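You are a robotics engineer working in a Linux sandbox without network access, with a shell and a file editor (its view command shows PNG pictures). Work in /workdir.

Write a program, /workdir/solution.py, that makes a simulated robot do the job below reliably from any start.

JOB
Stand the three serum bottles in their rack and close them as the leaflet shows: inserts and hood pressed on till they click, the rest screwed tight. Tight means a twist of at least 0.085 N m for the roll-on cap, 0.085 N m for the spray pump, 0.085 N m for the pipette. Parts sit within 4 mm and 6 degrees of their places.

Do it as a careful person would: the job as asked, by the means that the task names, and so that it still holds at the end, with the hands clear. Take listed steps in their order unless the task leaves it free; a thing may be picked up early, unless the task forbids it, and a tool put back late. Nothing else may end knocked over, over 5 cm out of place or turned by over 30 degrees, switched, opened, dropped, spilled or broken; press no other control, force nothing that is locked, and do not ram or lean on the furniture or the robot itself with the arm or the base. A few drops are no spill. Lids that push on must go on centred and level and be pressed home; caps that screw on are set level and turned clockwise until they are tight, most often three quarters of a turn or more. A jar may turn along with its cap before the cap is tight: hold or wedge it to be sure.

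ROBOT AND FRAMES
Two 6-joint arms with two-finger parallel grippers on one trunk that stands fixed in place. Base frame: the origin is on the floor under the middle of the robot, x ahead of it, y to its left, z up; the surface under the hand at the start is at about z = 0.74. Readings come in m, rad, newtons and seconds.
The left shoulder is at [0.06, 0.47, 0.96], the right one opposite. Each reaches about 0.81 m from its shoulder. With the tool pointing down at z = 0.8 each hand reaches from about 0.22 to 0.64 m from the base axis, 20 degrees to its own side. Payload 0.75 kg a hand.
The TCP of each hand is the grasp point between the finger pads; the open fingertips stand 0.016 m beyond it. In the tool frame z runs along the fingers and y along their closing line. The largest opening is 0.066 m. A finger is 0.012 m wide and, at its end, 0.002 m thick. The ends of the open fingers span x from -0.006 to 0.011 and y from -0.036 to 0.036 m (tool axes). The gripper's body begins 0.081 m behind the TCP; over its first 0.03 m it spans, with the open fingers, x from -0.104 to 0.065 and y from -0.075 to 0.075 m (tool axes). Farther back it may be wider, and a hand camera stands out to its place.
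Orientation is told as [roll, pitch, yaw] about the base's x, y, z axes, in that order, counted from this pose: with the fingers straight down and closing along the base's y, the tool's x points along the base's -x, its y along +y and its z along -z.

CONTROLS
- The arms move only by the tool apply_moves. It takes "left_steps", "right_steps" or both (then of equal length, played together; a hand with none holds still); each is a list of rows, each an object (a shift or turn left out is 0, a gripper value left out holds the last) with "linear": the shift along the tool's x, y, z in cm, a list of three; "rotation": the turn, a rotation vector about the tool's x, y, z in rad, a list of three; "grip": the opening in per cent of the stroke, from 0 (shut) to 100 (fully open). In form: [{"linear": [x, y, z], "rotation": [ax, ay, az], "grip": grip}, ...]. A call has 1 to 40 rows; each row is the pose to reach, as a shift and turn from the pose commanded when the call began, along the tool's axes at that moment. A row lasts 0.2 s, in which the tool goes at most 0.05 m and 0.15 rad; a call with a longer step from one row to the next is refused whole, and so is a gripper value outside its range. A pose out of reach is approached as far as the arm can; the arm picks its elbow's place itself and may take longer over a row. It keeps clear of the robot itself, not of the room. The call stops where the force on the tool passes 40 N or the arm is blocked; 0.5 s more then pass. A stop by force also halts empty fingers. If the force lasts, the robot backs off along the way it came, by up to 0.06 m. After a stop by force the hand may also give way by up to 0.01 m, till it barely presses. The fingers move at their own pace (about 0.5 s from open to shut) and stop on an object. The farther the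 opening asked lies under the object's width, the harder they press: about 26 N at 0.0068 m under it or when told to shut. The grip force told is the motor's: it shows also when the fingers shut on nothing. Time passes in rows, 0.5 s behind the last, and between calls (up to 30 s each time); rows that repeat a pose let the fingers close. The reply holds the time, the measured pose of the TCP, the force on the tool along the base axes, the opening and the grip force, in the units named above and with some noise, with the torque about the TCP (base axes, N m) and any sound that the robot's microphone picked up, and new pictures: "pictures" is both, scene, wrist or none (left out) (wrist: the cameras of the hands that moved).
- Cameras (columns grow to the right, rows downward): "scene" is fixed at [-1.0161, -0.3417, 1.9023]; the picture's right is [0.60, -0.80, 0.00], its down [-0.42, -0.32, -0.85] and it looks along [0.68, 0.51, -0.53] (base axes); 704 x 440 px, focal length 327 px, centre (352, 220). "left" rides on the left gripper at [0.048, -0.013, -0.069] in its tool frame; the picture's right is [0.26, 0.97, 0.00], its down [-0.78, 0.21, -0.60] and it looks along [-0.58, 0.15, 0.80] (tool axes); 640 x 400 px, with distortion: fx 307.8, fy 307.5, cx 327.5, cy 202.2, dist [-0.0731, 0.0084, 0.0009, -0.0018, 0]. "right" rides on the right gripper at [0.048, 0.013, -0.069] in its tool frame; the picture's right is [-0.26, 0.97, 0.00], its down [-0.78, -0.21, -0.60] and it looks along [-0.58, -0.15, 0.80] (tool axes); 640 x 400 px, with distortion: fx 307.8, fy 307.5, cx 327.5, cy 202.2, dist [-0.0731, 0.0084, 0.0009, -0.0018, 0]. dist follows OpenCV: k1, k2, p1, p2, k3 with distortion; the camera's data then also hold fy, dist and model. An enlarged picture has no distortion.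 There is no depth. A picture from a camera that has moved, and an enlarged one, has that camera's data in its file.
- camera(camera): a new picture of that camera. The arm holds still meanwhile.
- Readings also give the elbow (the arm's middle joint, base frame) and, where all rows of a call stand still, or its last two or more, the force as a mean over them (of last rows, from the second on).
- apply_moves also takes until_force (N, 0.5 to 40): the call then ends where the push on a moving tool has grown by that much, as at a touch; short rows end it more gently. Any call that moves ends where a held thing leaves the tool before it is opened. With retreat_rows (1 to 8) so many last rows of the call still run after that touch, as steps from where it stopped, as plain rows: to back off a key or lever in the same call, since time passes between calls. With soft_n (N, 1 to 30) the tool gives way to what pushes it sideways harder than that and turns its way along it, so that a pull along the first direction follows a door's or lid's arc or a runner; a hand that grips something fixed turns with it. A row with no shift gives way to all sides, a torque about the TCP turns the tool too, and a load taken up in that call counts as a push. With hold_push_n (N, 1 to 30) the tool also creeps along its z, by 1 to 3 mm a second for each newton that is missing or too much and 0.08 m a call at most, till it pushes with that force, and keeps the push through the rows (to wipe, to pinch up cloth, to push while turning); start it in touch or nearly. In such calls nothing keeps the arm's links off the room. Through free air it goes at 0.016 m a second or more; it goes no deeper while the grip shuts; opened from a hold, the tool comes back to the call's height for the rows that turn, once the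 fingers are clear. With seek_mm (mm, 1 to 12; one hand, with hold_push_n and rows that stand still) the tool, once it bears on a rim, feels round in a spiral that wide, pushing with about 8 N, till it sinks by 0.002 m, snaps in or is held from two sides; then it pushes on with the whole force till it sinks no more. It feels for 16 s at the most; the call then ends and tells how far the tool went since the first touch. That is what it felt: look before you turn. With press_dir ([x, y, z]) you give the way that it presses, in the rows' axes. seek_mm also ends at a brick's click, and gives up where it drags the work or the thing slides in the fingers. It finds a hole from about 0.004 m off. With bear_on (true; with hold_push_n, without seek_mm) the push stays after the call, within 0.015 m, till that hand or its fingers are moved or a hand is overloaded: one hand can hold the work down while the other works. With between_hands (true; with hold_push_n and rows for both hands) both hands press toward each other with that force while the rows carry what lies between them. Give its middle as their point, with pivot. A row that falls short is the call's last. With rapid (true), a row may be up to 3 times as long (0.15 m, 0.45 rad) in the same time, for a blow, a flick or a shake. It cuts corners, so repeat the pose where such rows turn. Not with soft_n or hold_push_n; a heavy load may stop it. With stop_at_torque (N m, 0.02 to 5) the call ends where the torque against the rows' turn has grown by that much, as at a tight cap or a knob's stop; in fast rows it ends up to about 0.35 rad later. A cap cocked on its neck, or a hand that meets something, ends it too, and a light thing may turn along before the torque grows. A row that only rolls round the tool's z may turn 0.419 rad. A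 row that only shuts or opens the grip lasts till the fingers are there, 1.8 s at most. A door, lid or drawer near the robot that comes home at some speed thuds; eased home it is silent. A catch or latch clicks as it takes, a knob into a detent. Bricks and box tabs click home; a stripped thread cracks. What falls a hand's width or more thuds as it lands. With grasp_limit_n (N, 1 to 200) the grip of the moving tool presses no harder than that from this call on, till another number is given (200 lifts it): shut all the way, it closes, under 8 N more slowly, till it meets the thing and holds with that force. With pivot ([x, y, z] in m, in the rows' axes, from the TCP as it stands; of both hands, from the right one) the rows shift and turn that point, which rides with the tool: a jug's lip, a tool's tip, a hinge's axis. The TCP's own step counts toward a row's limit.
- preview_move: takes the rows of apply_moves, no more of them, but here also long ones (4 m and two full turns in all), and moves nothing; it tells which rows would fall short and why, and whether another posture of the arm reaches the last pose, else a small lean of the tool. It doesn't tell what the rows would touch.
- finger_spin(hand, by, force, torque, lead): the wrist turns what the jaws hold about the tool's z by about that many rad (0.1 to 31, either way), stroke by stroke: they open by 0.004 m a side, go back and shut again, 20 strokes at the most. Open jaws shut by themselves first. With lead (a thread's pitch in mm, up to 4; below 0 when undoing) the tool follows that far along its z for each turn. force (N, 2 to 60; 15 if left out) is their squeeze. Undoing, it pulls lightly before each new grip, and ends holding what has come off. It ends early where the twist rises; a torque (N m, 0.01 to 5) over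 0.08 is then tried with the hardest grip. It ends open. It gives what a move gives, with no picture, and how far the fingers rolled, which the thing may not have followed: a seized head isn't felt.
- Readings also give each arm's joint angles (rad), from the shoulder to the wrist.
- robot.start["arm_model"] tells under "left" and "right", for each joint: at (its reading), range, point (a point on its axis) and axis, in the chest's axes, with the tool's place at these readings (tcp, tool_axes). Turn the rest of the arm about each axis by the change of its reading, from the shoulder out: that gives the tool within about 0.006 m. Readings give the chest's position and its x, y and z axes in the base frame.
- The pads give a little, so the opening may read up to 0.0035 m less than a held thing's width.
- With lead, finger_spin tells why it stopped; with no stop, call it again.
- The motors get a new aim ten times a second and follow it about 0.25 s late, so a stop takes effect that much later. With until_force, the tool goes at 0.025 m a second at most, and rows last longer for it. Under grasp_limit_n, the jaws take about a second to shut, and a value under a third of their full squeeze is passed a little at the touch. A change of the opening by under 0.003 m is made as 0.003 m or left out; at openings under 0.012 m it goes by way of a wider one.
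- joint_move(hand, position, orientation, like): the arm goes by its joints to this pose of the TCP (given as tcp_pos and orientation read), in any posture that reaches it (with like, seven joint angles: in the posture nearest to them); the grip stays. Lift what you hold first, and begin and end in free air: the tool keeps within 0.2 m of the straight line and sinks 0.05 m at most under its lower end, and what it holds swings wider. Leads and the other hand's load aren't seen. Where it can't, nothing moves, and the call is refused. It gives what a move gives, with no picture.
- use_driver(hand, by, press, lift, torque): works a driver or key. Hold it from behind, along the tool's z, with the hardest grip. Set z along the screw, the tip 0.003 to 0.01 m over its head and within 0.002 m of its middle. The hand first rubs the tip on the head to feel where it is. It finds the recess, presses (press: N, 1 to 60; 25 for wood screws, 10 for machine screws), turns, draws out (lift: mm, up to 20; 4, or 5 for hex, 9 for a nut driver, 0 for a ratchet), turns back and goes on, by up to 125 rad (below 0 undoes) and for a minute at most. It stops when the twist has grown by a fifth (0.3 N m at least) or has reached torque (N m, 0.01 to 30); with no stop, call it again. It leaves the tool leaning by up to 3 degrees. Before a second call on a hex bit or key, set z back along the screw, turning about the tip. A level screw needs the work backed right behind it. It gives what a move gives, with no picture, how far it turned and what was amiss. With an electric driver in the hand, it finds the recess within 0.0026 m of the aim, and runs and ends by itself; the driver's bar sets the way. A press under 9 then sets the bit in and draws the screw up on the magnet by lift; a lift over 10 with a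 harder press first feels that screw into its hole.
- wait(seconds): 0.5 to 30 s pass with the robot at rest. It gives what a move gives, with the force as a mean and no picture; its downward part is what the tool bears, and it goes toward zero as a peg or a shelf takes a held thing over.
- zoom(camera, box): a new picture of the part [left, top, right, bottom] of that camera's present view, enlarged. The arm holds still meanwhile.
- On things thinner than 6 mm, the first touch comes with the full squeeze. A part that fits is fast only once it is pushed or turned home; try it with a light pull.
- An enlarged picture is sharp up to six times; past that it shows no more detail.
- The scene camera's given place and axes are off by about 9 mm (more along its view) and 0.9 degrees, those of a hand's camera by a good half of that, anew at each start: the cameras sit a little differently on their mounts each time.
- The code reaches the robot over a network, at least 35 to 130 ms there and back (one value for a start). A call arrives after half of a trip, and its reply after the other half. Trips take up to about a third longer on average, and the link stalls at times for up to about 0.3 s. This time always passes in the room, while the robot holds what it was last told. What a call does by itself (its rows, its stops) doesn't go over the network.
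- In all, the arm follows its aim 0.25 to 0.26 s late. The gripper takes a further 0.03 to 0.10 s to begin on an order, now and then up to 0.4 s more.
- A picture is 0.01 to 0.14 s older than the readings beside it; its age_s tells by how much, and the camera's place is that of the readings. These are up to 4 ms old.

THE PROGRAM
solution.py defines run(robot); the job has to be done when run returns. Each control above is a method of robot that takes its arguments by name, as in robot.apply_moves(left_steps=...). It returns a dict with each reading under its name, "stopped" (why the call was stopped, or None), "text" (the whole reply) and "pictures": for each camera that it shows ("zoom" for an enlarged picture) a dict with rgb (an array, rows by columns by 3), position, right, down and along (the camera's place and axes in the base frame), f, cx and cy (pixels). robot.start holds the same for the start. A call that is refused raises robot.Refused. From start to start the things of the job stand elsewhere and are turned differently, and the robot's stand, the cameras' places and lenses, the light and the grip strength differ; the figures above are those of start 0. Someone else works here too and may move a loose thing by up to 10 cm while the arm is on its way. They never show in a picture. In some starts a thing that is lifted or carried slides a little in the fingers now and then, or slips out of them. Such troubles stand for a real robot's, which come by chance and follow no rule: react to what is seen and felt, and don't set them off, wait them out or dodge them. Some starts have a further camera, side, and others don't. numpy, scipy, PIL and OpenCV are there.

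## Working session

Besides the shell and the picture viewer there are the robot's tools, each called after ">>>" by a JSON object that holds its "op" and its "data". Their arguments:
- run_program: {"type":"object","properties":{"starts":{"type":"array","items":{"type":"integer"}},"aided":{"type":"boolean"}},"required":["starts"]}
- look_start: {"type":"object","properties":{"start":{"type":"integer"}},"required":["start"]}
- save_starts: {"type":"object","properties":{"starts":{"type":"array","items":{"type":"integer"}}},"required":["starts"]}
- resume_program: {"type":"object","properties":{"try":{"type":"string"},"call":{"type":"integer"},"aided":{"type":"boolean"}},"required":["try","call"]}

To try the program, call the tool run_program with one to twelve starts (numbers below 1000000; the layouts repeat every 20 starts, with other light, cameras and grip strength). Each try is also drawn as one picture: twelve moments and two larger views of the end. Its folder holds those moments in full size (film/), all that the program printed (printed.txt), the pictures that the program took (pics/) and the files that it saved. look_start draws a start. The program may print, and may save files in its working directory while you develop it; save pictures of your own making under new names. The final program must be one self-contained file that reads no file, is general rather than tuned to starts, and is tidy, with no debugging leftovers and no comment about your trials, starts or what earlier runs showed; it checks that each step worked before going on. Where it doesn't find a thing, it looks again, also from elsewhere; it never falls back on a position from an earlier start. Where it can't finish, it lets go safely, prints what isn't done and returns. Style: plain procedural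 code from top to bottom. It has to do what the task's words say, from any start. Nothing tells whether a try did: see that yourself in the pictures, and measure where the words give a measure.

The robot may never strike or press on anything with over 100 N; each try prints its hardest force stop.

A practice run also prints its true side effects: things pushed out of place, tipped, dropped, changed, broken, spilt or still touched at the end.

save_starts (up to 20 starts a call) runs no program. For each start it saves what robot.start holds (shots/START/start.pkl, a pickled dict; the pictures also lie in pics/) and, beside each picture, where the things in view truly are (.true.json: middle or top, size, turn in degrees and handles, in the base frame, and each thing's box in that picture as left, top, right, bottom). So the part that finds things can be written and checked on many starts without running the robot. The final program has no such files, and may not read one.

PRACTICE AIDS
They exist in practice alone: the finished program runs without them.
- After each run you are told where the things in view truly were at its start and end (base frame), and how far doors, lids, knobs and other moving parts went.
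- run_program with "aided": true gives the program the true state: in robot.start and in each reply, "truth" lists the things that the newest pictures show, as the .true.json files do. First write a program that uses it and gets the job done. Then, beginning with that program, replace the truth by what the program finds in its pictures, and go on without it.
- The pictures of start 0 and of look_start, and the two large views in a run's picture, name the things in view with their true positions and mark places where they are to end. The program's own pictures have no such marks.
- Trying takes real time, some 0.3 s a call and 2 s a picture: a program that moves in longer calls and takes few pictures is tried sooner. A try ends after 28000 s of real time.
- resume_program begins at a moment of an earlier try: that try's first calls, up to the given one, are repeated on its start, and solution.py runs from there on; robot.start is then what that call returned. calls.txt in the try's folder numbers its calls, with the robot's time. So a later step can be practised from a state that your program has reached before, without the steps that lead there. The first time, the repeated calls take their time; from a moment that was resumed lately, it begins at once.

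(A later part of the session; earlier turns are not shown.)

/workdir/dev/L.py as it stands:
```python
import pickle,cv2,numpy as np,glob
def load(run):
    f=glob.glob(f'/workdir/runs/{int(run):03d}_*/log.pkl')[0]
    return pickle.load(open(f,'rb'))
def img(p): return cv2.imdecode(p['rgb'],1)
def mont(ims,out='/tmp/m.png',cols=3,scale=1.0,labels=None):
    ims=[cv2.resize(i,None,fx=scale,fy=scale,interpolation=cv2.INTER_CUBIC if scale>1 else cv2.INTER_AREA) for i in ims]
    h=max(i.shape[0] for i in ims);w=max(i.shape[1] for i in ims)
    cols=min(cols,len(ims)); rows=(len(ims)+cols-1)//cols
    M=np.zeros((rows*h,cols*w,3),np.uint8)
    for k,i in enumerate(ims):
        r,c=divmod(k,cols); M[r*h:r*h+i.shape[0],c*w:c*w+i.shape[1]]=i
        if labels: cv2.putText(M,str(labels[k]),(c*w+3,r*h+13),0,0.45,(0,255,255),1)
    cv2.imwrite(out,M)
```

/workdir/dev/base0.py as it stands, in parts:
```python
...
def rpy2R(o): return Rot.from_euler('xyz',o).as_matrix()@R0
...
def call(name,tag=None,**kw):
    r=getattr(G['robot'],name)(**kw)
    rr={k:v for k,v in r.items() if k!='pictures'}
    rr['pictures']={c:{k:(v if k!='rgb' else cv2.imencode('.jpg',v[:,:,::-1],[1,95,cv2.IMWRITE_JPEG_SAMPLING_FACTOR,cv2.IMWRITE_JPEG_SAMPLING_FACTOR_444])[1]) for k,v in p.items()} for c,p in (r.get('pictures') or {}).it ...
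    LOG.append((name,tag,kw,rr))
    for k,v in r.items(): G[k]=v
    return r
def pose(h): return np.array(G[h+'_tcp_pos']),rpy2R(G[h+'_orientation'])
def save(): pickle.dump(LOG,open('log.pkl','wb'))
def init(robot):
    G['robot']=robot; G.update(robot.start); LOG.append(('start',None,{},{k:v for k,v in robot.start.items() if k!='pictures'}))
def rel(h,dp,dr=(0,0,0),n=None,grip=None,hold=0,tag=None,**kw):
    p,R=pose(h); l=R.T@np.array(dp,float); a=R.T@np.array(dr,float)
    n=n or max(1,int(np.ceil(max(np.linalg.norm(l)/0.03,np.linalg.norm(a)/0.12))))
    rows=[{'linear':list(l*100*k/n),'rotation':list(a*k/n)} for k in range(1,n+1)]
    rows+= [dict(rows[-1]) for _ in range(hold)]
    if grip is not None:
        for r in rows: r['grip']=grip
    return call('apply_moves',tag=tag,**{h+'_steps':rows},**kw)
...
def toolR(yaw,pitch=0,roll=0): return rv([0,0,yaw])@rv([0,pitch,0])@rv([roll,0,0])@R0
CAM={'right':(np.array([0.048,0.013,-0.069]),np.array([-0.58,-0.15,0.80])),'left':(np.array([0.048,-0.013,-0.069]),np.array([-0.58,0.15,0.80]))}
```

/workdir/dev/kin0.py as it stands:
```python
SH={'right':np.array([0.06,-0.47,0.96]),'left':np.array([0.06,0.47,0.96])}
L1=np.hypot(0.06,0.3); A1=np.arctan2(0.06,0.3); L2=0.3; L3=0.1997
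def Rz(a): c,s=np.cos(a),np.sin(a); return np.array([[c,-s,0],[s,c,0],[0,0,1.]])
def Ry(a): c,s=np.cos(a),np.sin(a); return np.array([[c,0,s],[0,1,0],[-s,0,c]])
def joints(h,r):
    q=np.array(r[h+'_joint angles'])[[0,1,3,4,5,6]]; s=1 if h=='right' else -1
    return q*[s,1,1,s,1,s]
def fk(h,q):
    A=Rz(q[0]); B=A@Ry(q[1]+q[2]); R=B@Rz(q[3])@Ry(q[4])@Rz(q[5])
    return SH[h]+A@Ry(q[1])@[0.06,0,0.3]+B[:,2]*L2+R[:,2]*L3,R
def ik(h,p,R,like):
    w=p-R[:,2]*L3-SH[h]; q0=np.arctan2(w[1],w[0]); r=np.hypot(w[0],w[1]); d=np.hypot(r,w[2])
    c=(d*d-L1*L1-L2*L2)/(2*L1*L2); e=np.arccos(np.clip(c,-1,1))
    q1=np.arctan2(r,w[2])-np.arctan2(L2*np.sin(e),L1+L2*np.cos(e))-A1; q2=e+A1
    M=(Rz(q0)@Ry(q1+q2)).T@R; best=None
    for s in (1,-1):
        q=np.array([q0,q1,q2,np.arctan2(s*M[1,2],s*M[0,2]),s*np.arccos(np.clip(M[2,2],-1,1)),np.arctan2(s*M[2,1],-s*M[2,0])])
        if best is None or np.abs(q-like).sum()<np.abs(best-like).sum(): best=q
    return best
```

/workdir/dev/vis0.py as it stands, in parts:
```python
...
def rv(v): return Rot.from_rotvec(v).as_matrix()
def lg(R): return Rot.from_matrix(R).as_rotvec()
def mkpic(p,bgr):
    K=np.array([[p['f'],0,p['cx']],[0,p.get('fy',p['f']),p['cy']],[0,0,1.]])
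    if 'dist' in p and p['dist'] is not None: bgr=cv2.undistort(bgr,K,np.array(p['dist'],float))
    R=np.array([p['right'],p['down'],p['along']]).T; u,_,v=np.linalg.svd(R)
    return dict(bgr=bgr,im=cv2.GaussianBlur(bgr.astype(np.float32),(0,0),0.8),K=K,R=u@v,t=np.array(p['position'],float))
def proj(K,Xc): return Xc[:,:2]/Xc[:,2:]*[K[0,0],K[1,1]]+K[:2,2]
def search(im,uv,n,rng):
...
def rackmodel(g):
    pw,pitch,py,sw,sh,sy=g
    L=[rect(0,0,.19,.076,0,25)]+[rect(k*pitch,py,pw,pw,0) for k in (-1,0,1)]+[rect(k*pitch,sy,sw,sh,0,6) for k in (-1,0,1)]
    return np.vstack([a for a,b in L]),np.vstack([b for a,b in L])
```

View /tmp/m.png

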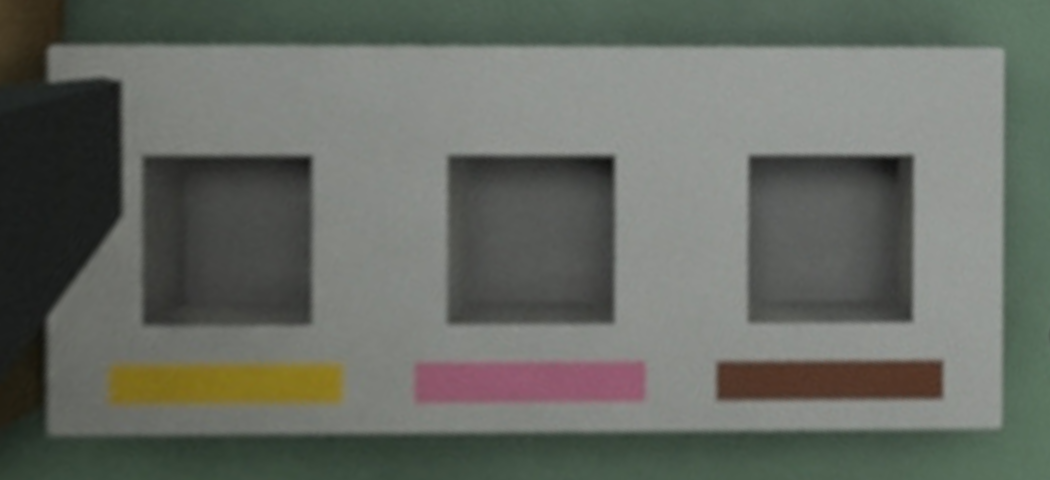

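```bash
cd /workdir/dev; cat >> vis0.py <<'E'
def fmask(P):
    g=P['bgr'].max(2); m=(g<45).astype(np.uint8)
    m=cv2.morphologyEx(m,cv2.MORPH_OPEN,np.ones((15,15),np.uint8))
    return cv2.dilate(m,np.ones((9,9),np.uint8))>0
def edgepts(P,R,t,X,T):
    Xc=X@R.T+t; uv=proj(P['K'],Xc); d=proj(P['K'],Xc+1e-4*T@R.T)-uv; d/=np.linalg.norm(d,axis=1)[:,None]
    h,w=P['im'].shape[:2]; ok=(uv>4).all(1)&(uv[:,0]<w-5)&(uv[:,1]<h-5)
    ii=np.clip(uv,0,[w-1,h-1]).astype(int); ok&=~P['mask'][ii[:,1],ii[:,0]]
    return Xc,uv,np.c_[d[:,1],-d[:,0]],ok
def coarse(P,R,t,X,T,rng):
    im=cv2.GaussianBlur(P['im'],(0,0),2); gx=cv2.Sobel(im,-1,1,0)/8; gy=cv2.Sobel(im,-1,0,1)/8
    gx[P['mask']]=0; gy[P['mask']]=0; best=(0,)
    for roll in np.radians([-6,-4,-2,0,2,4,6]):
        ax=t/np.linalg.norm(t); R1=rv(ax*roll)@R
        Xc,uv,n,ok=edgepts(P,R1,t,X,T)
        s=np.arange(-rng,rng+1,3); S=np.stack(np.meshgrid(s,s),-1).reshape(-1,1,2); Q=(uv[None]+S).astype(np.float32)
        g=cv2.remap(gx,Q[...,0],Q[...,1],0)*n[None,:,:1]+cv2.remap(gy,Q[...,0],Q[...,1],0)*n[None,:,1:]
        sc=np.minimum(np.linalg.norm(g,axis=2),6).sum(1); k=sc.argmax()
        if sc[k]>best[0]: best=(sc[k],R1,S[k,0])
    _,R1,s=best; f=P['K'][0,0]
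    return R1,t+np.array([s[0],s[1],0])*t[2]/f
def fit(P,R,t,X,T,rngs=(10,8,6,4,3,3,2)):
    K=P['K']
    for rng in rngs:
        Xc,uv,n,ok=edgepts(P,R,t,X,T); d,g=search(P['im'],uv,n,rng); ok&=g>2.5
        m=np.c_[n[:,0]*K[0,0],n[:,1]*K[1,1]]/Xc[:,2:]; Jp=np.c_[m,-(m*Xc[:,:2]).sum(1)/Xc[:,2]]
        J=np.c_[Jp,np.cross(Xc-t,Jp)]; x=np.zeros(6)
        for it in range(6):
            w=ok/(1+((d-J@x)/(0.25*rng))**2)**2
            x=np.linalg.solve((J*w[:,None]).T@J+1e-3*np.eye(6),(J*w[:,None]).T@d)
        t=t+x[:3]; R=rv(x[3:])@R
    res=d-J@x
    return R,t,res,ok,J
def draw(P,R,t,X,T):
    o=P['bgr'].copy(); Xc,uv,n,ok=edgepts(P,R,t,X,T)
    for p in uv[ok]: cv2.circle(o,tuple((p*8).round().astype(int)),6,(0,0,255),-1,cv2.LINE_AA,3)
    return o
E
cat > a3.py <<'E'
from vis0 import *; from L import *; import json
exec(open('base0.py').read()); exec(open('kin0.py').read())
np.set_printoptions(precision=2,suppress=True,linewidth=200)
L=load(3); g=[.0332,.06,0,.046,.008,-.029]; X,T=rackmodel(g)
Rw=Rz(np.radians(93)); tw=np.array([.478,-.208,.774]); ims=[]
for f in sorted(glob.glob('../runs/003*/pics/*right.png'))[2:]:
    p=json.load(open(f[:-3]+'json')); P=mkpic(p,cv2.imread(f)); P['mask']=fmask(P)
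    R=P['R'].T@Rw; t=P['R'].T@(tw-P['t'])
    R,t=coarse(P,R,t,X,T,36); R,t,res,ok,J=fit(P,R,t,X,T)
    Rc=Rw@R.T; tc=tw-Rc@t
    e=min((e for e in L if 'right' in e[3].get('pictures',{}) ),key=lambda e:np.linalg.norm(e[3]['pictures']['right']['position']-P['t']))
    pt,Rt=np.array(e[3]['right_tcp_pos']),rpy2R(e[3]['right_orientation']); dR=Rc@P['R'].T
    print(f[-13:-10],joints('right',e[3]),'n',ok.sum(),'res %.2f'%np.median(abs(res[ok])),'rot w',np.degrees(lg(dR)),'tool',Rt.T@np.degrees(lg(dR)),'dTCP',(tc+dR@(pt-P['t'])-pt)*1000)
    ims.append(draw(P,R,t,X,T))
E
python3 a3.py
```

```text
002 [ 0.56  0.5   1.33 -0.    1.32  0.56] n 239 res 0.11 rot w [ 1.91 -0.01 -5.13] tool [-1.93  0.03  5.12] dTCP [ 0.25 -5.85 -2.15]
003 [ 0.56  0.5   1.32 -0.    1.31  0.07] n 229 res 0.10 rot w [ 2.14 -0.04 -5.18] tool [-1.85 -1.04  5.19] dTCP [ 3.58 -3.37 -2.02]
004 [ 0.55  0.5   1.32 -0.    1.31 -0.45] n 210 res 0.10 rot w [ 1.74  0.28 -5.27] tool [-1.14 -1.3   5.28] dTCP [ 5.86  0.13 -1.4 ]
006 [ 0.55  0.52  1.3   0.    1.32 -1.03] n 179 res 0.10 rot w [ 1.58  0.14 -5.22] tool [-0.14 -1.58  5.22] dTCP [ 4.88  3.61 -1.54]
007 [ 0.55  0.54  1.27  0.    1.34 -1.76] n 169 res 0.09 rot w [ 1.41  0.03 -5.27] tool [ 0.92 -1.08  5.27] dTCP [ 1.77  7.02 -1.57]
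008 [ 0.56  0.59  1.3   0.    1.24 -1.02] n 166 res 0.10 rot w [ 1.68  0.12 -5.02] tool [-0.1  -1.65  5.03] dTCP [ 4.97  3.72 -0.82]
010 [0.56 0.59 1.34 0.   1.23 0.05] n 199 res 0.12 rot w [ 1.93 -0.07 -5.05] tool [-1.7  -0.99  5.03] dTCP [ 4.04 -3.01 -1.79]
011 [0.55 0.59 1.35 0.   1.23 0.54] n 209 res 0.11 rot w [ 2.   -0.25 -5.13] tool [-2.08 -0.23  5.1 ] dTCP [ 1.5  -4.96 -1.83]
012 [0.56 0.53 1.35 0.   1.26 1.26] n 180 res 0.10 rot w [ 2.05 -0.75 -5.01] tool [-2.05  0.78  5.  ] dTCP [-3.79 -5.61 -1.99]
014 [0.57 0.53 1.35 0.   1.27 2.14] n 168 res 0.12 rot w [ 1.79 -0.61 -4.77] tool [-0.6   1.8   4.77] dTCP [-7.11 -1.87 -1.55]
015 [ 0.57  0.53  1.34 -0.    1.27  1.27] n 187 res 0.11 rot w [ 2.   -0.68 -5.43] tool [-1.96  0.77  5.44] dTCP [-4.08 -5.26 -2.17]
016 [ 0.56  0.51  1.33 -0.    1.31  0.57] n 235 res 0.10 rot w [ 2.11 -0.31 -5.18] tool [-2.12 -0.28  5.18] dTCP [ 1.12 -5.25 -2.02]
018 [0.47 0.91 0.59 0.14 1.88 0.49] n 227 res 0.12 rot w [ 0.89 -0.35 -5.01] tool [-2.2  -0.41  4.58] dTCP [ 0.67 -5.87 -3.45]
019 [0.56 0.53 1.31 0.01 1.33 0.55] n 242 res 0.11 rot w [ 2.04 -0.02 -5.19] tool [-2.17 -0.02  5.13] dTCP [ 1.79 -4.3  -1.39]
020 [ 0.7   0.26  1.77 -0.26  0.89  0.84] n 240 res 0.12 rot w [ 3.58  0.08 -4.57] tool [-2.01  0.09  5.45] dTCP [ 0.56 -4.65 -0.91]
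021 [ 0.87  0.17  2.09 -0.82  0.64  1.49] n 248 res 0.12 rot w [ 4.65  0.71 -3.78] tool [-1.68  0.72  5.75] dTCP [-0.77 -5.89 -1.43]
022 [ 0.6   0.04  2.27 -0.22  0.23  0.29] n 266 res 0.11 rot w [ 4.14  1.15 -4.39] tool [-0.97 -1.02  5.98] dTCP [ 4.84 -4.37  1.99]
024 [ 0.28  0.55  1.34  0.41  1.36 -0.33] n 242 res 0.10 rot w [ 0.74  1.03 -5.23] tool [-1.08 -1.54  5.04] dTCP [ 4.5  -3.2  -3.43]
025 [0.56 0.53 1.32 0.01 1.32 0.05] n 226 res 0.10 rot w [ 2.13  0.12 -5.26] tool [-2.04 -0.96  5.21] dTCP [ 3.69 -2.86 -1.96]
026 [ 0.82  0.6   1.22 -0.39  1.45  0.39] n 237 res 0.11 rot w [ 3.34 -0.9  -4.38] tool [-2.42 -0.48  5.  ] dTCP [ 2.64 -3.98 -1.04]
027 [ 0.56  0.52  1.32 -0.01  1.31  0.07] n 210 res 0.10 rot w [ 1.52 -0.19 -5.12] tool [-1.29 -0.81  5.12] dTCP [ 4.31 -3.37 -1.68]
029 [0.56 0.39 1.26 0.   1.5  0.06] n 268 res 0.08 rot w [ 2.15 -0.17 -4.97] tool [-1.85 -1.19  4.95] dTCP [ 3.67 -3.51 -2.78]
```

```bash
cd /workdir; cat dev/base0.py dev/kin0.py > solution.py; cat >> solution.py <<'E'
LO=np.array([-3.05,-1.81,0.3,-3.05,-1.83,-3.05]); HI=np.array([3.05,1.22,3.1,3.05,2.19,3.05])
def jgo(h,q1,**kw):
    q0=joints(h,G); n=int(np.ceil(np.abs(q1-q0).max()/0.06))+1
    p0,Rr=pose(h); P=[fk(h,q0+(q1-q0)*k/n) for k in range(n+1)]
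    i=0
    while i<n:
        j=min(i+40,n); pa,Ra=P[i]
        rows=[{'linear':list(Ra.T@(p-pa)*100),'rotation':list(lg(Ra.T@R))} for p,R in P[i+1:j+1]]
        r=call('apply_moves',**{h+'_steps':rows},**(kw if j==n else {})); i=j
        if r['stopped']: print('stop',r['stopped'])
    return r
def run(robot):
    init(robot)
    rng=np.random.default_rng(0)
    rack=[np.array(t['centre'])+[0,0,.017] for t in robot.start['truth'] if t['name']=='bottle rack'][0]
    for h in ('right','left'):
        s=1 if h=='right' else -1
        o='left' if h=='right' else 'right'
        jgo(o,np.array([-s*0.1,-0.3,1.8,0,1.6,0]))
        for g in (100,80,60,40,20,0,30,100):
            rel(h,[0,0,0],grip=g,hold=3,pictures='wrist',tag='finger '+h)
        k=0
        for it in range(20000):
            q=joints(h,G)
            R=toolR(rng.uniform(-3.1,3.1),0,0); R=rv(np.r_[rng.normal(0,0.5,2),0])@R
            c,a=CAM[h]; dirv=R@np.array([-0.42,-0.12*s,0.9]); dirv/=np.linalg.norm(dirv); d=rng.uniform(0.24,0.34)
            p=rack-dirv*d-R@c
            if dirv[2]>-0.6 or p[2]<0.88 or p[0]>0.55 or R[2,2]>-0.3: continue
            q1=ik(h,p,R,q)
            if np.linalg.norm(fk(h,q1)[0]-p)>1e-4 or (q1<LO+.1).any() or (q1>HI-.1).any() or q1[4]<0.3 or abs(q1[3])>1.5: continue
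            if min(fk(h,q+(q1-q)*u)[0][2] for u in np.linspace(0,1,9))<0.87 or max(fk(h,q+(q1-q)*u)[0][0] for u in np.linspace(0,1,9))>0.57: continue
            r=jgo(h,q1,pictures='wrist',tag='view '+h); k+=1
            if k==30: break
    save()
E
```

```text
(no output)
```

>>> {"op": "run_program", "data": {"starts": [6,15,12], "aided": true}}

```text
start 6: the program ran to its end; ended at 465 s after 97 calls; force stops 0; side effects: none; picture: runs/006_start6/film.png
truly, at the start (base frame, m): bottle rack middle [0.467, -0.068, 0.757], turned 93.0 degrees; lemon serum bottle middle [0.555, 0.049, 0.776], turned -28.0 degrees; rose serum bottle middle [0.335, -0.076, 0.776], turned -62.0 degrees; turmeric serum bottle middle [0.385, 0.072, 0.776], turned 176.0 degrees; roll-on cap middle [0.463, -0.238, 0.753], turned -102.0 degrees; spray pump middle [0.326, -0.197, 0.753], turned -19.0 degrees; pump hood middle [0.345, -0.298, 0.753], turned -67.0 degrees; pipette middle [0.434, -0.474, 0.753], turned -74.0 degrees; pipette block middle [0.46, -0.34, 0.766], turned -90.0 degrees; honey pot middle [0.35, 0.165, 0.766], turned -90.0 degrees; flour pot middle [0.44, 0.165, 0.763], turned -90.0 degrees; juice beaker middle [0.35, 0.245, 0.765], turned -90.0 degrees; serum leaflet middle [0.701, -0.233, 0.873], turned -99.0 degrees; cork stopper middle [0.525, 0.165, 0.75], turned -90.0 degrees; strainer middle [0.45, 0.245, 0.75], turned -90.0 degrees; cut lemon middle [0.325, 0.35, 0.757], turned -90.0 degrees
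truly, at the end (base frame, m): bottle rack middle [0.467, -0.068, 0.757], turned 93.0 degrees; lemon serum bottle middle [0.555, 0.049, 0.776], turned -28.0 degrees; rose serum bottle middle [0.335, -0.076, 0.776], turned -62.0 degrees; turmeric serum bottle middle [0.385, 0.072, 0.776], turned 176.0 degrees; roller ball middle [0.391, -0.104, 0.749], turned 109.0 degrees; roll-on cap middle [0.463, -0.238, 0.753], turned -102.0 degrees; spray pump middle [0.326, -0.197, 0.753], turned -19.0 degrees; pump hood middle [0.345, -0.298, 0.753], turned -67.0 degrees; neck wiper middle [0.413, -0.231, 0.746], turned -72.0 degrees; pipette middle [0.434, -0.474, 0.753], turned -74.0 degrees; flour pot middle [0.44, 0.165, 0.763], turned -90.0 degrees; cork stopper middle [0.525, 0.165, 0.75], turned -90.0 degrees; honey pot middle [0.35, 0.165, 0.766], turned -90.0 degrees; strainer middle [0.45, 0.245, 0.75], turned -90.0 degrees; reamer cone middle [0.55, 0.245, 0.764], turned -90.0 degrees; juice beaker middle [0.35, 0.245, 0.765], turned -90.0 degrees

start 15: the program ran to its end; ended at 415 s after 92 calls; force stops 0; side effects: none; picture: runs/006_start15/film.png
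truly, at the start (base frame, m): bottle rack middle [0.483, -0.123, 0.757], turned -85.0 degrees; lemon serum bottle middle [0.402, 0.033, 0.776], turned 77.0 degrees; rose serum bottle middle [0.35, -0.248, 0.776], turned 102.0 degrees; turmeric serum bottle middle [0.518, 0.048, 0.776], turned 39.0 degrees; roller ball middle [0.297, 0.001, 0.749], turned -121.0 degrees; roll-on cap middle [0.53, -0.275, 0.753], turned -117.0 degrees; spray pump middle [0.368, -0.13, 0.753], turned 58.0 degrees; pump hood middle [0.324, -0.327, 0.753], turned 76.0 degrees; pipette middle [0.326, -0.385, 0.753], turned 8.0 degrees; honey pot middle [0.35, 0.165, 0.766], turned -90.0 degrees; flour pot middle [0.44, 0.165, 0.763], turned -90.0 degrees; pipette block middle [0.46, -0.34, 0.766], turned -90.0 degrees; juice beaker middle [0.35, 0.245, 0.765], turned -90.0 degrees; cork stopper middle [0.525, 0.165, 0.75], turned -90.0 degrees; strainer middle [0.45, 0.245, 0.75], turned -90.0 degrees; reamer cone middle [0.55, 0.245, 0.764], turned -90.0 degrees
truly, at the end (base frame, m): bottle rack middle [0.483, -0.123, 0.757], turned -85.0 degrees; lemon serum bottle middle [0.402, 0.033, 0.776], turned 77.0 degrees; rose serum bottle middle [0.35, -0.248, 0.776], turned 102.0 degrees; turmeric serum bottle middle [0.518, 0.048, 0.776], turned 39.0 degrees; roll-on cap middle [0.53, -0.275, 0.753], turned -117.0 degrees; spray pump middle [0.368, -0.13, 0.753], turned 58.0 degrees; pump hood middle [0.324, -0.327, 0.753], turned 76.0 degrees; neck wiper middle [0.307, -0.173, 0.746], turned 42.0 degrees; pipette middle [0.326, -0.385, 0.753], turned 8.0 degrees; flour pot middle [0.44, 0.165, 0.763], turned -90.0 degrees; honey pot middle [0.35, 0.165, 0.766], turned -90.0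 degrees; cork stopper middle [0.525, 0.165, 0.75], turned -90.0 degrees; serum leaflet middle [0.711, -0.044, 0.873], turned -99.0 degrees; strainer middle [0.45, 0.245, 0.75], turned -90.0 degrees; juice beaker middle [0.35, 0.245, 0.765], turned -90.0 degrees; reamer cone middle [0.55, 0.245, 0.764], turned -90.0 degrees

start 12: the program ran to its end; ended at 386 s after 90 calls; force stops 0; side effects: none; picture: runs/006_start12/film.png
truly, at the start (base frame, m): bottle rack middle [0.566, -0.173, 0.757], turned 82.0 degrees; lemon serum bottle middle [0.422, 0.101, 0.776], turned 71.0 degrees; rose serum bottle middle [0.464, -0.031, 0.776], turned 75.0 degrees; turmeric serum bottle middle [0.324, -0.013, 0.776], turned -37.0 degrees; roll-on cap middle [0.545, 0.001, 0.753], turned -139.0 degrees; spray pump middle [0.407, -0.13, 0.753], turned 27.0 degrees; pump hood middle [0.474, 0.056, 0.753], turned 152.0 degrees; pipette middle [0.403, -0.04, 0.753], turned -65.0 degrees; honey pot middle [0.35, 0.165, 0.766], turned -90.0 degrees; pipette block middle [0.46, -0.34, 0.766], turned -90.0 degrees; flour pot middle [0.44, 0.165, 0.763], turned -90.0 degrees; cork stopper middle [0.525, 0.165, 0.75], turned -90.0 degrees; juice beaker middle [0.35, 0.245, 0.765], turned -90.0 degrees; strainer middle [0.45, 0.245, 0.75], turned -90.0 degrees; cut lemon middle [0.325, 0.35, 0.757], turned -90.0 degrees
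truly, at the end (base frame, m): bottle rack middle [0.566, -0.173, 0.757], turned 82.0 degrees; lemon serum bottle middle [0.422, 0.101, 0.776], turned 71.0 degrees; rose serum bottle middle [0.464, -0.031, 0.776], turned 75.0 degrees; turmeric serum bottle middle [0.324, -0.013, 0.776], turned -37.0 degrees; roll-on cap middle [0.545, 0.001, 0.753], turned -139.0 degrees; spray pump middle [0.407, -0.13, 0.753], turned 27.0 degrees; pump hood middle [0.474, 0.056, 0.753], turned 152.0 degrees; neck wiper middle [0.343, -0.244, 0.746], turned 61.0 degrees; pipette middle [0.403, -0.04, 0.753], turned -65.0 degrees; pipette block middle [0.46, -0.34, 0.766], turned -90.0 degrees; serum leaflet middle [0.773, -0.138, 0.873], turned -85.0 degrees; flour pot middle [0.44, 0.165, 0.763], turned -90.0 degrees; cork stopper middle [0.525, 0.165, 0.75], turned -90.0 degrees; juice beaker middle [0.35, 0.245, 0.765], turned -90.0 degrees
```

```bash
cd /workdir/dev; python3 - <<'E'
s=open('L.py').read()
s=s.replace("def load(run):\n    f=glob.glob(f'/workdir/runs/{int(run):03d}_*/log.pkl')[0]","def load(run,start='*'):\n    f=glob.glob(f'/workdir/runs/{int(run):03d}_start{start}/log.pkl')[0]")
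open('L.py','w').write(s)
E
ls -la ../runs/006_start6/log.pkl; cat > a4.py <<'E'
from vis0 import *; from L import *
exec(open('base0.py').read()); exec(open('kin0.py').read())
np.set_printoptions(precision=2,suppress=True,linewidth=200)
g=[.0332,.06,0,.046,.008,-.029]; X,T=rackmodel(g); D={}
for st in (6,15,12):
    L=load(6,st); tr=[t for t in L[0][3]['truth'] if t['name']=='bottle rack'][0]
    Rw=Rz(np.radians(tr['yaw'])); tw=np.array(tr['centre'])+[0,0,.017]
    for h in ('right','left'):
        out=[]; M=[]
        for k,e in enumerate(L):
            if e[1]!='view '+h: continue
            p=e[3]['pictures'][h]; P=mkpic(p,img(p)); P['mask']=fmask(P)
            R=P['R'].T@Rw; t=P['R'].T@(tw-P['t'])
            R,t=coarse(P,R,t,X,T,45); R,t,res,ok,J=fit(P,R,t,X,T)
            pt,Rt=np.array(e[3][h+'_tcp_pos']),rpy2R(e[3][h+'_orientation'])
            M.append(np.r_[Rt.T@(P['t']-pt),(Rt.T@P['R']).ravel()])
            good=ok&(abs(res)<0.5)
            if good.sum()>120 and np.median(abs(res[ok]))<0.2: out.append(dict(R=R,t=t,H=J[good].T@J[good],Rc=P['R'],tc=P['t'],q=joints(h,e[3]),res=np.median(abs(res[ok])),k=k,f=e[3][h+'_ft_force'],tq=e[3][h+'_torque']))
        D[st,h]=(out,Rw,tw,np.mean(M,0)); print(st,h,len(out),np.mean([o['res'] for o in out]),np.round(np.mean(M,0),4).tolist())
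pickle.dump(D,open('cal.pkl','wb'))
E
python3 a4.py
```

```text
-rw-r--r-- 1 agent agent 6218240 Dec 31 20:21 ../runs/006_start6/log.pkl
6 right 30 0.09950235269827896 [0.0479, 0.0128, -0.0696, -0.2554, -0.7761, -0.5766, 0.9668, -0.2052, -0.1521, -0.0003, -0.5963, 0.8027]
6 left 27 0.1168348555429618 [0.0478, -0.013, -0.0695, 0.2565, -0.7755, -0.5769, 0.9665, 0.2061, 0.1527, 0.0005, -0.5968, 0.8024]
15 right 30 0.08210747267612535 [0.0475, 0.0127, -0.0694, -0.2562, -0.7754, -0.5771, 0.9666, -0.2057, -0.1528, -0.0002, -0.597, 0.8022]
15 left 30 0.0875159656735431 [0.0484, -0.0126, -0.0704, 0.256, -0.7761, -0.5763, 0.9667, 0.2053, 0.1529, -0.0004, -0.5963, 0.8028]
12 right 30 0.08363911666794532 [0.0482, 0.0126, -0.0696, -0.257, -0.7756, -0.5766, 0.9664, -0.2061, -0.1536, 0.0003, -0.5967, 0.8025]
12 left 30 0.08382387292609109 [0.0479, -0.0128, -0.0692, 0.2548, -0.776, -0.577, 0.967, 0.2043, 0.1523, -0.0003, -0.5968, 0.8024]
```

```bash
cd /workdir/dev; cat > a5.py <<'E'
exec(open('base0.py').read()); exec(open('kin0.py').read())
from scipy.optimize import least_squares
np.set_printoptions(precision=2,suppress=True,linewidth=200)
D=pickle.load(open('cal.pkl','rb'))
def mount(h):
    s=1 if h=='right' else -1
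    R=np.array([[-0.256*s,-0.7758,-0.5767],[0.9667,-0.2054*s,-0.1527*s],[0,-0.5966,0.8025]]); u,_,v=np.linalg.svd(R)
    return np.array([0.048,0.0128*s,-0.0695]),u@v
def grav(q):
    A=Rz(q[0]); B=A@Ry(q[1]+q[2]); C=B@Rz(q[3]); R=C@Ry(q[4])@Rz(q[5])
    E=A@Ry(q[1])@[0.06,0,0.3]; W=E+B[:,2]*L2; Gc=W+R@[-0.015,0,0.095]; dn=np.array([0,0,-9.81])
    tq=lambda ax,o,ms: sum(m*ax@np.cross(c-o,dn) for m,c in ms)
    ms=[(0.8,E*0.65),(0.7,E+B[:,2]*0.17),(0.85,Gc)]
    return np.array([0,tq(A[:,1],0*E,ms),tq(A[:,1],E,ms[1:]),tq(B[:,2],W,ms[2:]),tq(C[:,1],W,ms[2:]),tq(R[:,2],W,ms[2:])])
for key,(obs,Rw,tw,M) in D.items():
    h=key[1]; cm,Rm=mount(h)
    for o in obs:
        Rt=o['Rc']@Rm.T; o['qq']=ik(h,o['tc']-Rt@cm,Rt,o['q']); o['g']=grav(o['qq'])
    for mode in (0,1,2,3):
        def resid(x,raw=False):
            out=[]
            for o in obs:
                dq=x[:6]+(mode>=1)*x[15:21]*o['g']+(mode>=2)*x[21:27]*np.tanh(o['g']/0.02)
                p,R=fk(h,o['qq']+dq); Rc=R@Rm@rv(x[6:9]); tc=p+R@(cm+x[9:12])
                Rr=rv(np.r_[x[27:29]*(mode>=3),x[14]])@Rw; tr=tw+[x[12],x[13],x[29]*(mode>=3)]
                dt=Rc.T@(tr-tc)-o['t']; dr=lg(Rc.T@Rr@o['R'].T)
                out.append(np.r_[Rc@dt*1000,np.degrees(Rc@dr)] if raw else np.r_[dt/0.0005,dr/0.003])
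            if raw: return np.array(out)
            return np.r_[np.ravel(out),x[:6]/0.05,x[6:9]/0.008,x[9:12]/0.005,x[12:14]/0.0005,x[14]/0.006,x[15:21]/0.03,x[21:27]/0.01,x[27:29]/0.01,x[29]/0.003]
        r=least_squares(resid,np.zeros(30),x_scale=0.01,loss='soft_l1',f_scale=2); x=r.x
        e=resid(x,True); print(key,mode,'rms',np.sqrt((e**2).mean(0)),'dq',np.degrees(x[:6]),'mount',np.degrees(x[6:9]),x[9:12]*1000)
        if mode in (2,3): print('      flex',np.degrees(x[15:21]),'lash',np.degrees(x[21:27]),'rack',x[12:14]*1000,np.degrees(x[[14,27,28]]),x[29]*1000)
E
python3 a5.py
```

```text
(6, 'right') 0 rms [0.31 0.41 0.4  0.14 0.16 0.14] dq [ 0.92  0.38 -0.42 -3.41  0.88 -1.3 ] mount [-0.35 -0.31 -0.25] [ 3.67 -0.83 -2.91]
(6, 'right') 1 rms [0.31 0.41 0.4  0.13 0.16 0.13] dq [ 0.94  0.47  0.16 -3.42  0.92 -1.35] mount [-0.36 -0.31 -0.25] [ 3.63 -0.91 -2.44]
(6, 'right') 2 rms [0.32 0.41 0.38 0.13 0.15 0.13] dq [ 0.94  0.46  0.12 -3.43  0.92 -1.34] mount [-0.36 -0.3  -0.25] [ 3.65 -0.9  -2.5 ]
      flex [-0.   -0.01 -0.17  0.22  0.24 -0.45] lash [-0.    0.02  0.   -0.04  0.01 -0.02] rack [-1.52 -2.8 ] [0.47 0.   0.  ] 0.0
(6, 'right') 3 rms [0.34 0.42 0.41 0.12 0.16 0.13] dq [ 1.    0.52  0.01 -3.39  0.83 -1.23] mount [-0.38 -0.29 -0.24] [ 3.56 -0.86 -1.28]
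      flex [ 0.   -0.03 -0.17  0.16  0.35 -0.58] lash [ 0.    0.02  0.   -0.05  0.01 -0.02] rack [-0.84 -1.14] [ 0.43  0.28 -0.12] 0.18818861693894973
(6, 'left') 0 rms [0.47 0.53 0.38 0.13 0.17 0.17] dq [ 2.87  0.05 -0.63 -6.76  2.22 -0.73] mount [-0.33 -0.06 -0.05] [-1.92 -1.97 -5.56]
(6, 'left') 1 rms [0.45 0.49 0.37 0.12 0.16 0.15] dq [ 2.88 -0.2   0.43 -6.77  2.21 -0.74] mount [-0.34 -0.05 -0.04] [-1.91 -2.05 -5.72]
(6, 'left') 2 rms [0.46 0.49 0.37 0.11 0.16 0.15] dq [ 2.88 -0.19  0.31 -6.77  2.2  -0.73] mount [-0.34 -0.05 -0.04] [-1.9  -2.04 -5.76]
      flex [-0.    0.03 -0.24 -0.02  0.01 -0.5 ] lash [-0.   -0.01  0.01 -0.02  0.01 -0.09] rack [ 0.53 -1.31] [0.87 0.   0.  ] 0.0
(6, 'left') 3 rms [0.42 0.49 0.38 0.1  0.15 0.15] dq [ 2.91  0.04  0.36 -6.78  2.24 -0.75] mount [-0.32 -0.05 -0.04] [-1.87 -2.09 -6.49]
      flex [ 0.    0.03 -0.26  0.06 -0.01 -0.55] lash [-0.    0.    0.01 -0.02  0.04 -0.07] rack [-0.04 -0.13] [0.92 0.27 0.24] -2.4858943586236757
(15, 'right') 0 rms [0.54 0.68 0.63 0.26 0.24 0.38] dq [-1.46 -0.12  0.02  3.38 -0.03  1.07] mount [0.7  0.25 0.19] [-0.58  2.53 -2.15]
(15, 'right') 1 rms [0.53 0.69 0.57 0.24 0.21 0.36] dq [-1.42 -0.62  0.11  3.36  0.    1.04] mount [0.68 0.24 0.18] [-0.69  2.65 -1.01]
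(15, 'right') 2 rms [0.54 0.68 0.57 0.24 0.21 0.36] dq [-1.42 -0.6   0.15  3.36  0.01  1.04] mount [0.68 0.24 0.18] [-0.68  2.65 -1.  ]
      flex [ 0.    0.02  0.04  0.5   0.13 -0.06] lash [-0.   -0.02  0.01  0.01  0.01 -0.03] rack [0.58 0.39] [0.18 0.   0.  ] 0.0
(15, 'right') 3 rms [0.54 0.67 0.57 0.23 0.21 0.35] dq [-1.4  -0.58  0.17  3.32  0.03  0.93] mount [0.7  0.22 0.16] [-0.73  2.64 -1.26]
      flex [0.   0.02 0.03 0.5  0.09 0.04] lash [-0.   -0.02  0.01  0.02  0.02 -0.04] rack [0.34 0.19] [ 0.31 -0.16 -0.02] -0.1465448192537214
(15, 'left') 0 rms [0.94 1.24 0.75 0.13 0.25 0.28] dq [-0.19 -0.27  0.23 -1.37 -2.29 -1.64] mount [ 0.08  0.05 -0.01] [ 5.8  -1.53 -3.11]
(15, 'left') 1 rms [0.98 1.22 0.76 0.12 0.21 0.2 ] dq [-0.18 -0.24  0.24 -1.37 -2.3  -1.69] mount [ 0.07  0.04 -0.02] [ 5.71 -1.49 -2.34]
(15, 'left') 2 rms [0.98 1.2  0.75 0.11 0.2  0.2 ] dq [-0.18 -0.32  0.35 -1.36 -2.21 -1.7 ] mount [ 0.07  0.04 -0.02] [ 5.66 -1.52 -2.24]
      flex [-0.   -0.02  0.03  0.04 -0.   -0.73] lash [ 0.   -0.01  0.01  0.1  -0.09 -0.2 ] rack [ 1.06 -4.54] [-0.17  0.    0.  ] 0.0
(15, 'left') 3 rms [0.96 1.23 0.77 0.1  0.2  0.19] dq [-0.04 -0.51  0.38 -1.36 -2.12 -1.69] mount [ 0.07  0.05 -0.01] [ 5.8  -1.67 -3.76]
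      flex [ 0.    0.01  0.1   0.21 -0.08 -0.83] lash [-0.   -0.02  0.02  0.11 -0.08 -0.17] rack [ 0.47 -0.72] [-0.05  0.4   0.28] -2.288590752529559
(12, 'right') 0 rms [0.26 0.27 0.25 0.12 0.13 0.08] dq [ 0.64  0.27 -0.32 -1.29 -0.46 -2.47] mount [0.16 0.1  0.03] [-1.4  -4.35  1.25]
(12, 'right') 1 rms [0.26 0.28 0.19 0.1  0.12 0.06] dq [ 0.66 -0.   -0.26 -1.31 -0.46 -2.48] mount [0.16 0.1  0.03] [-1.53 -4.34  1.8 ]
(12, 'right') 2 rms [0.25 0.28 0.2  0.11 0.12 0.06] dq [ 0.66 -0.01 -0.17 -1.31 -0.46 -2.48] mount [0.16 0.1  0.03] [-1.54 -4.34  1.83]
      flex [ 0.    0.01  0.    0.19  0.1  -0.09] lash [-0.   -0.   -0.01  0.03  0.01 -0.03] rack [0.39 0.12] [0.45 0.   0.  ] 0.0
(12, 'right') 3 rms [0.24 0.27 0.21 0.1  0.12 0.06] dq [ 0.67  0.15 -0.18 -1.33 -0.47 -2.56] mount [0.16 0.08 0.01] [-1.54 -4.31  1.87]
      flex [ 0.    0.01 -0.01  0.25  0.14 -0.04] lash [-0.    0.01 -0.01  0.03  0.01 -0.03] rack [0.25 0.04] [ 0.54 -0.13  0.08] -1.2607018209937046
(12, 'left') 0 rms [0.2  0.23 0.25 0.08 0.09 0.06] dq [ 0.31 -0.02  0.08 -0.82 -0.44  0.75] mount [-0.17 -0.16 -0.08] [-3.84 -0.6   1.86]
(12, 'left') 1 rms [0.21 0.22 0.24 0.08 0.08 0.05] dq [ 0.31 -0.13 -0.11 -0.82 -0.44  0.74] mount [-0.16 -0.16 -0.08] [-3.81 -0.61  1.79]
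(12, 'left') 2 rms [0.21 0.21 0.23 0.08 0.08 0.05] dq [ 0.31 -0.11 -0.14 -0.82 -0.45  0.74] mount [-0.17 -0.16 -0.08] [-3.81 -0.61  1.76]
      flex [-0.    0.01  0.06 -0.09 -0.13 -0.65] lash [ 0.   -0.   -0.01  0.01  0.04 -0.01] rack [ 0.24 -0.4 ] [0.4 0.  0. ] 0.0
(12, 'left') 3 rms [0.21 0.21 0.23 0.08 0.08 0.05] dq [ 0.31  0.01 -0.1  -0.82 -0.46  0.77] mount [-0.17 -0.15 -0.07] [-3.86 -0.6   2.01]
      flex [-0.    0.01  0.06 -0.02 -0.1  -0.6 ] lash [ 0.    0.   -0.    0.02  0.04 -0.02] rack [ 0.11 -0.23] [0.37 0.12 0.06] -1.9262747623737728
```

```bash
cd /workdir/dev
cat > a6.py <<'E'
src=open('a5.py').read(); exec(src[:src.index('for key,')])
for key,(obs,Rw,tw,M) in D.items():
    h=key[1]; cm,Rm=mount(h); cm=M[:3]; u,_,v=np.linalg.svd(M[3:].reshape(3,3)); Rm=u@v; prev=None
    for o in obs:
        Rt=o['Rc']@Rm.T; o['qq']=ik(h,o['tc']-Rt@cm,Rt,o['q']); o['g']=grav(o['qq']); o['s']=np.zeros(6) if prev is None else np.sign(o['q']-prev); prev=o['q']
    for mode in (1,2,3,4):
        def resid(x,raw=False):
            out=[]
            for o in obs:
                q=o['qq']
                dq=x[:6]+x[15:21]*o['g']+(mode>=2)*x[21:27]*o['s']+(mode>=4)*(x[30:36]*np.sin(q)+x[36:42]*np.cos(q))
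                p,R=fk(h,q+dq); Rc=R@Rm@rv(x[6:9]); tc=p+R@(cm+x[9:12])
                Rr=rv([0,0,x[14]])@Rw; tr=tw+[x[12],x[13],0]
                dt=Rc.T@(tr-tc)-o['t']*[1,1,1+x[27]*(mode>=3)]; dr=lg(Rc.T@Rr@o['R'].T)
                out.append(np.r_[Rc@dt*1000,np.degrees(Rc@dr)] if raw else np.r_[dt/0.0005,dr/0.003])
            if raw: return np.array(out)
            return np.r_[np.ravel(out),x[:6]/0.05,x[6:9]/0.008,x[9:12]/0.005,x[12:14]/0.0005,x[14]/0.006,x[15:21]/0.03,x[21:27]/0.01,x[27:30]/0.01,x[30:]/0.01]
        r=least_squares(resid,np.zeros(42),x_scale=0.01,loss='soft_l1',f_scale=2); x=r.x
        e=resid(x,True); print(key,mode,'rms',np.sqrt((e**2).mean(0)),'dir',np.degrees(x[21:27]),'f %.4f'%x[27], np.degrees(x[30:]) if mode==4 else '')
E
python3 a6.py; python3 -c "
from L import *
L=load(6,12); E=[e for e in L if e[1]=='finger right']
mont([img(E[i][3]['pictures']['right']) for i in (0,2,4,5)],cols=2,labels=[E[i][3]['right_grip_width'] for i in (0,2,4,5)])
print([e[3]['right_grip_width'] for e in E])"
```

```text
(6, 'right') 1 rms [0.31 0.41 0.4  0.13 0.16 0.13] dir [0. 0. 0. 0. 0. 0.] f 0.0000 
(6, 'right') 2 rms [0.29 0.41 0.36 0.12 0.15 0.12] dir [-0.03 -0.   -0.01 -0.05 -0.01 -0.09] f 0.0000 
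(6, 'right') 3 rms [0.28 0.4  0.34 0.12 0.15 0.12] dir [-0.02  0.   -0.   -0.05 -0.01 -0.09] f 0.0048 
(6, 'right') 4 rms [0.28 0.33 0.33 0.11 0.15 0.13] dir [-0.01  0.    0.   -0.05  0.01 -0.08] f 0.0016 [-0.37 -0.18  0.01 -0.19  0.04 -0.09  0.29  0.01  0.2  -0.09  0.23 -0.02]
(6, 'left') 1 rms [0.45 0.49 0.38 0.12 0.16 0.15] dir [0. 0. 0. 0. 0. 0.] f 0.0000 
(6, 'left') 2 rms [0.43 0.47 0.35 0.11 0.13 0.12] dir [-0.02  0.01 -0.   -0.06 -0.02 -0.13] f 0.0000 
(6, 'left') 3 rms [0.42 0.47 0.3  0.11 0.13 0.12] dir [-0.02  0.01 -0.   -0.06 -0.02 -0.12] f 0.0054 
(6, 'left') 4 rms [0.38 0.42 0.28 0.11 0.11 0.11] dir [-0.02  0.02  0.01 -0.05 -0.   -0.12] f 0.0076 [ 0.48 -0.08  0.27 -0.37 -0.21 -0.01  0.22 -0.16  0.11 -0.08 -0.06 -0.05]
(15, 'right') 1 rms [0.53 0.69 0.57 0.24 0.21 0.36] dir [0. 0. 0. 0. 0. 0.] f 0.0000 
(15, 'right') 2 rms [0.53 0.62 0.5  0.2  0.2  0.25] dir [-0.05 -0.01  0.01 -0.11 -0.04 -0.24] f 0.0000 
(15, 'right') 3 rms [0.5  0.61 0.48 0.2  0.2  0.25] dir [-0.05 -0.01  0.02 -0.11 -0.03 -0.24] f 0.0065 
(15, 'right') 4 rms [0.45 0.62 0.45 0.2  0.2  0.23] dir [-0.06 -0.02  0.02 -0.1  -0.03 -0.2 ] f 0.0033 [ 0.13  0.18 -0.18 -0.44 -0.23 -0.02  0.24 -0.01  0.31 -0.37  0.35 -0.08]
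(15, 'left') 1 rms [0.98 1.23 0.76 0.12 0.21 0.2 ] dir [0. 0. 0. 0. 0. 0.] f 0.0000 
(15, 'left') 2 rms [0.97 1.23 0.6  0.11 0.16 0.15] dir [-0.01 -0.03 -0.08 -0.04 -0.03 -0.15] f 0.0000 
(15, 'left') 3 rms [0.91 1.24 0.58 0.11 0.16 0.15] dir [-0.01 -0.03 -0.08 -0.04 -0.03 -0.15] f 0.0103 
(15, 'left') 4 rms [0.88 1.21 0.56 0.12 0.14 0.13] dir [-0.01 -0.04 -0.08 -0.06 -0.05 -0.18] f 0.0016 [ 0.23 -0.21 -0.52  0.08 -0.02  0.03 -0.88  0.6   0.22 -0.19  0.21  0.11]
(12, 'right') 1 rms [0.26 0.28 0.19 0.1  0.12 0.06] dir [0. 0. 0. 0. 0. 0.] f 0.0000 
(12, 'right') 2 rms [0.24 0.28 0.18 0.1  0.12 0.05] dir [-0.   -0.   -0.02 -0.01 -0.02 -0.03] f 0.0000 
(12, 'right') 3 rms [0.24 0.28 0.17 0.1  0.12 0.05] dir [-0.    0.   -0.02 -0.01 -0.02 -0.03] f 0.0032 
(12, 'right') 4 rms [0.23 0.24 0.19 0.09 0.12 0.06] dir [-0.   -0.   -0.02 -0.02 -0.02 -0.02] f 0.0004 [-0.12 -0.11 -0.13  0.01 -0.12 -0.06 -0.01  0.05  0.16 -0.01  0.03 -0.04]
(12, 'left') 1 rms [0.21 0.22 0.24 0.08 0.08 0.05] dir [0. 0. 0. 0. 0. 0.] f 0.0000 
(12, 'left') 2 rms [0.2  0.2  0.23 0.08 0.08 0.04] dir [-0.01 -0.01 -0.01 -0.02  0.01 -0.02] f 0.0000 
(12, 'left') 3 rms [0.2  0.21 0.22 0.08 0.08 0.04] dir [-0.01 -0.01 -0.01 -0.02  0.01 -0.02] f 0.0019 
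(12, 'left') 4 rms [0.19 0.19 0.22 0.08 0.07 0.06] dir [-0.   -0.01 -0.   -0.01  0.01 -0.03] f -0.0009 [-0.18 -0.04 -0.15 -0.04  0.02 -0.02 -0.01  0.05  0.07  0.03  0.15  0.05]
[0.066, 0.053, 0.04, 0.026, 0.013, 0.0, 0.0201, 0.066]
```

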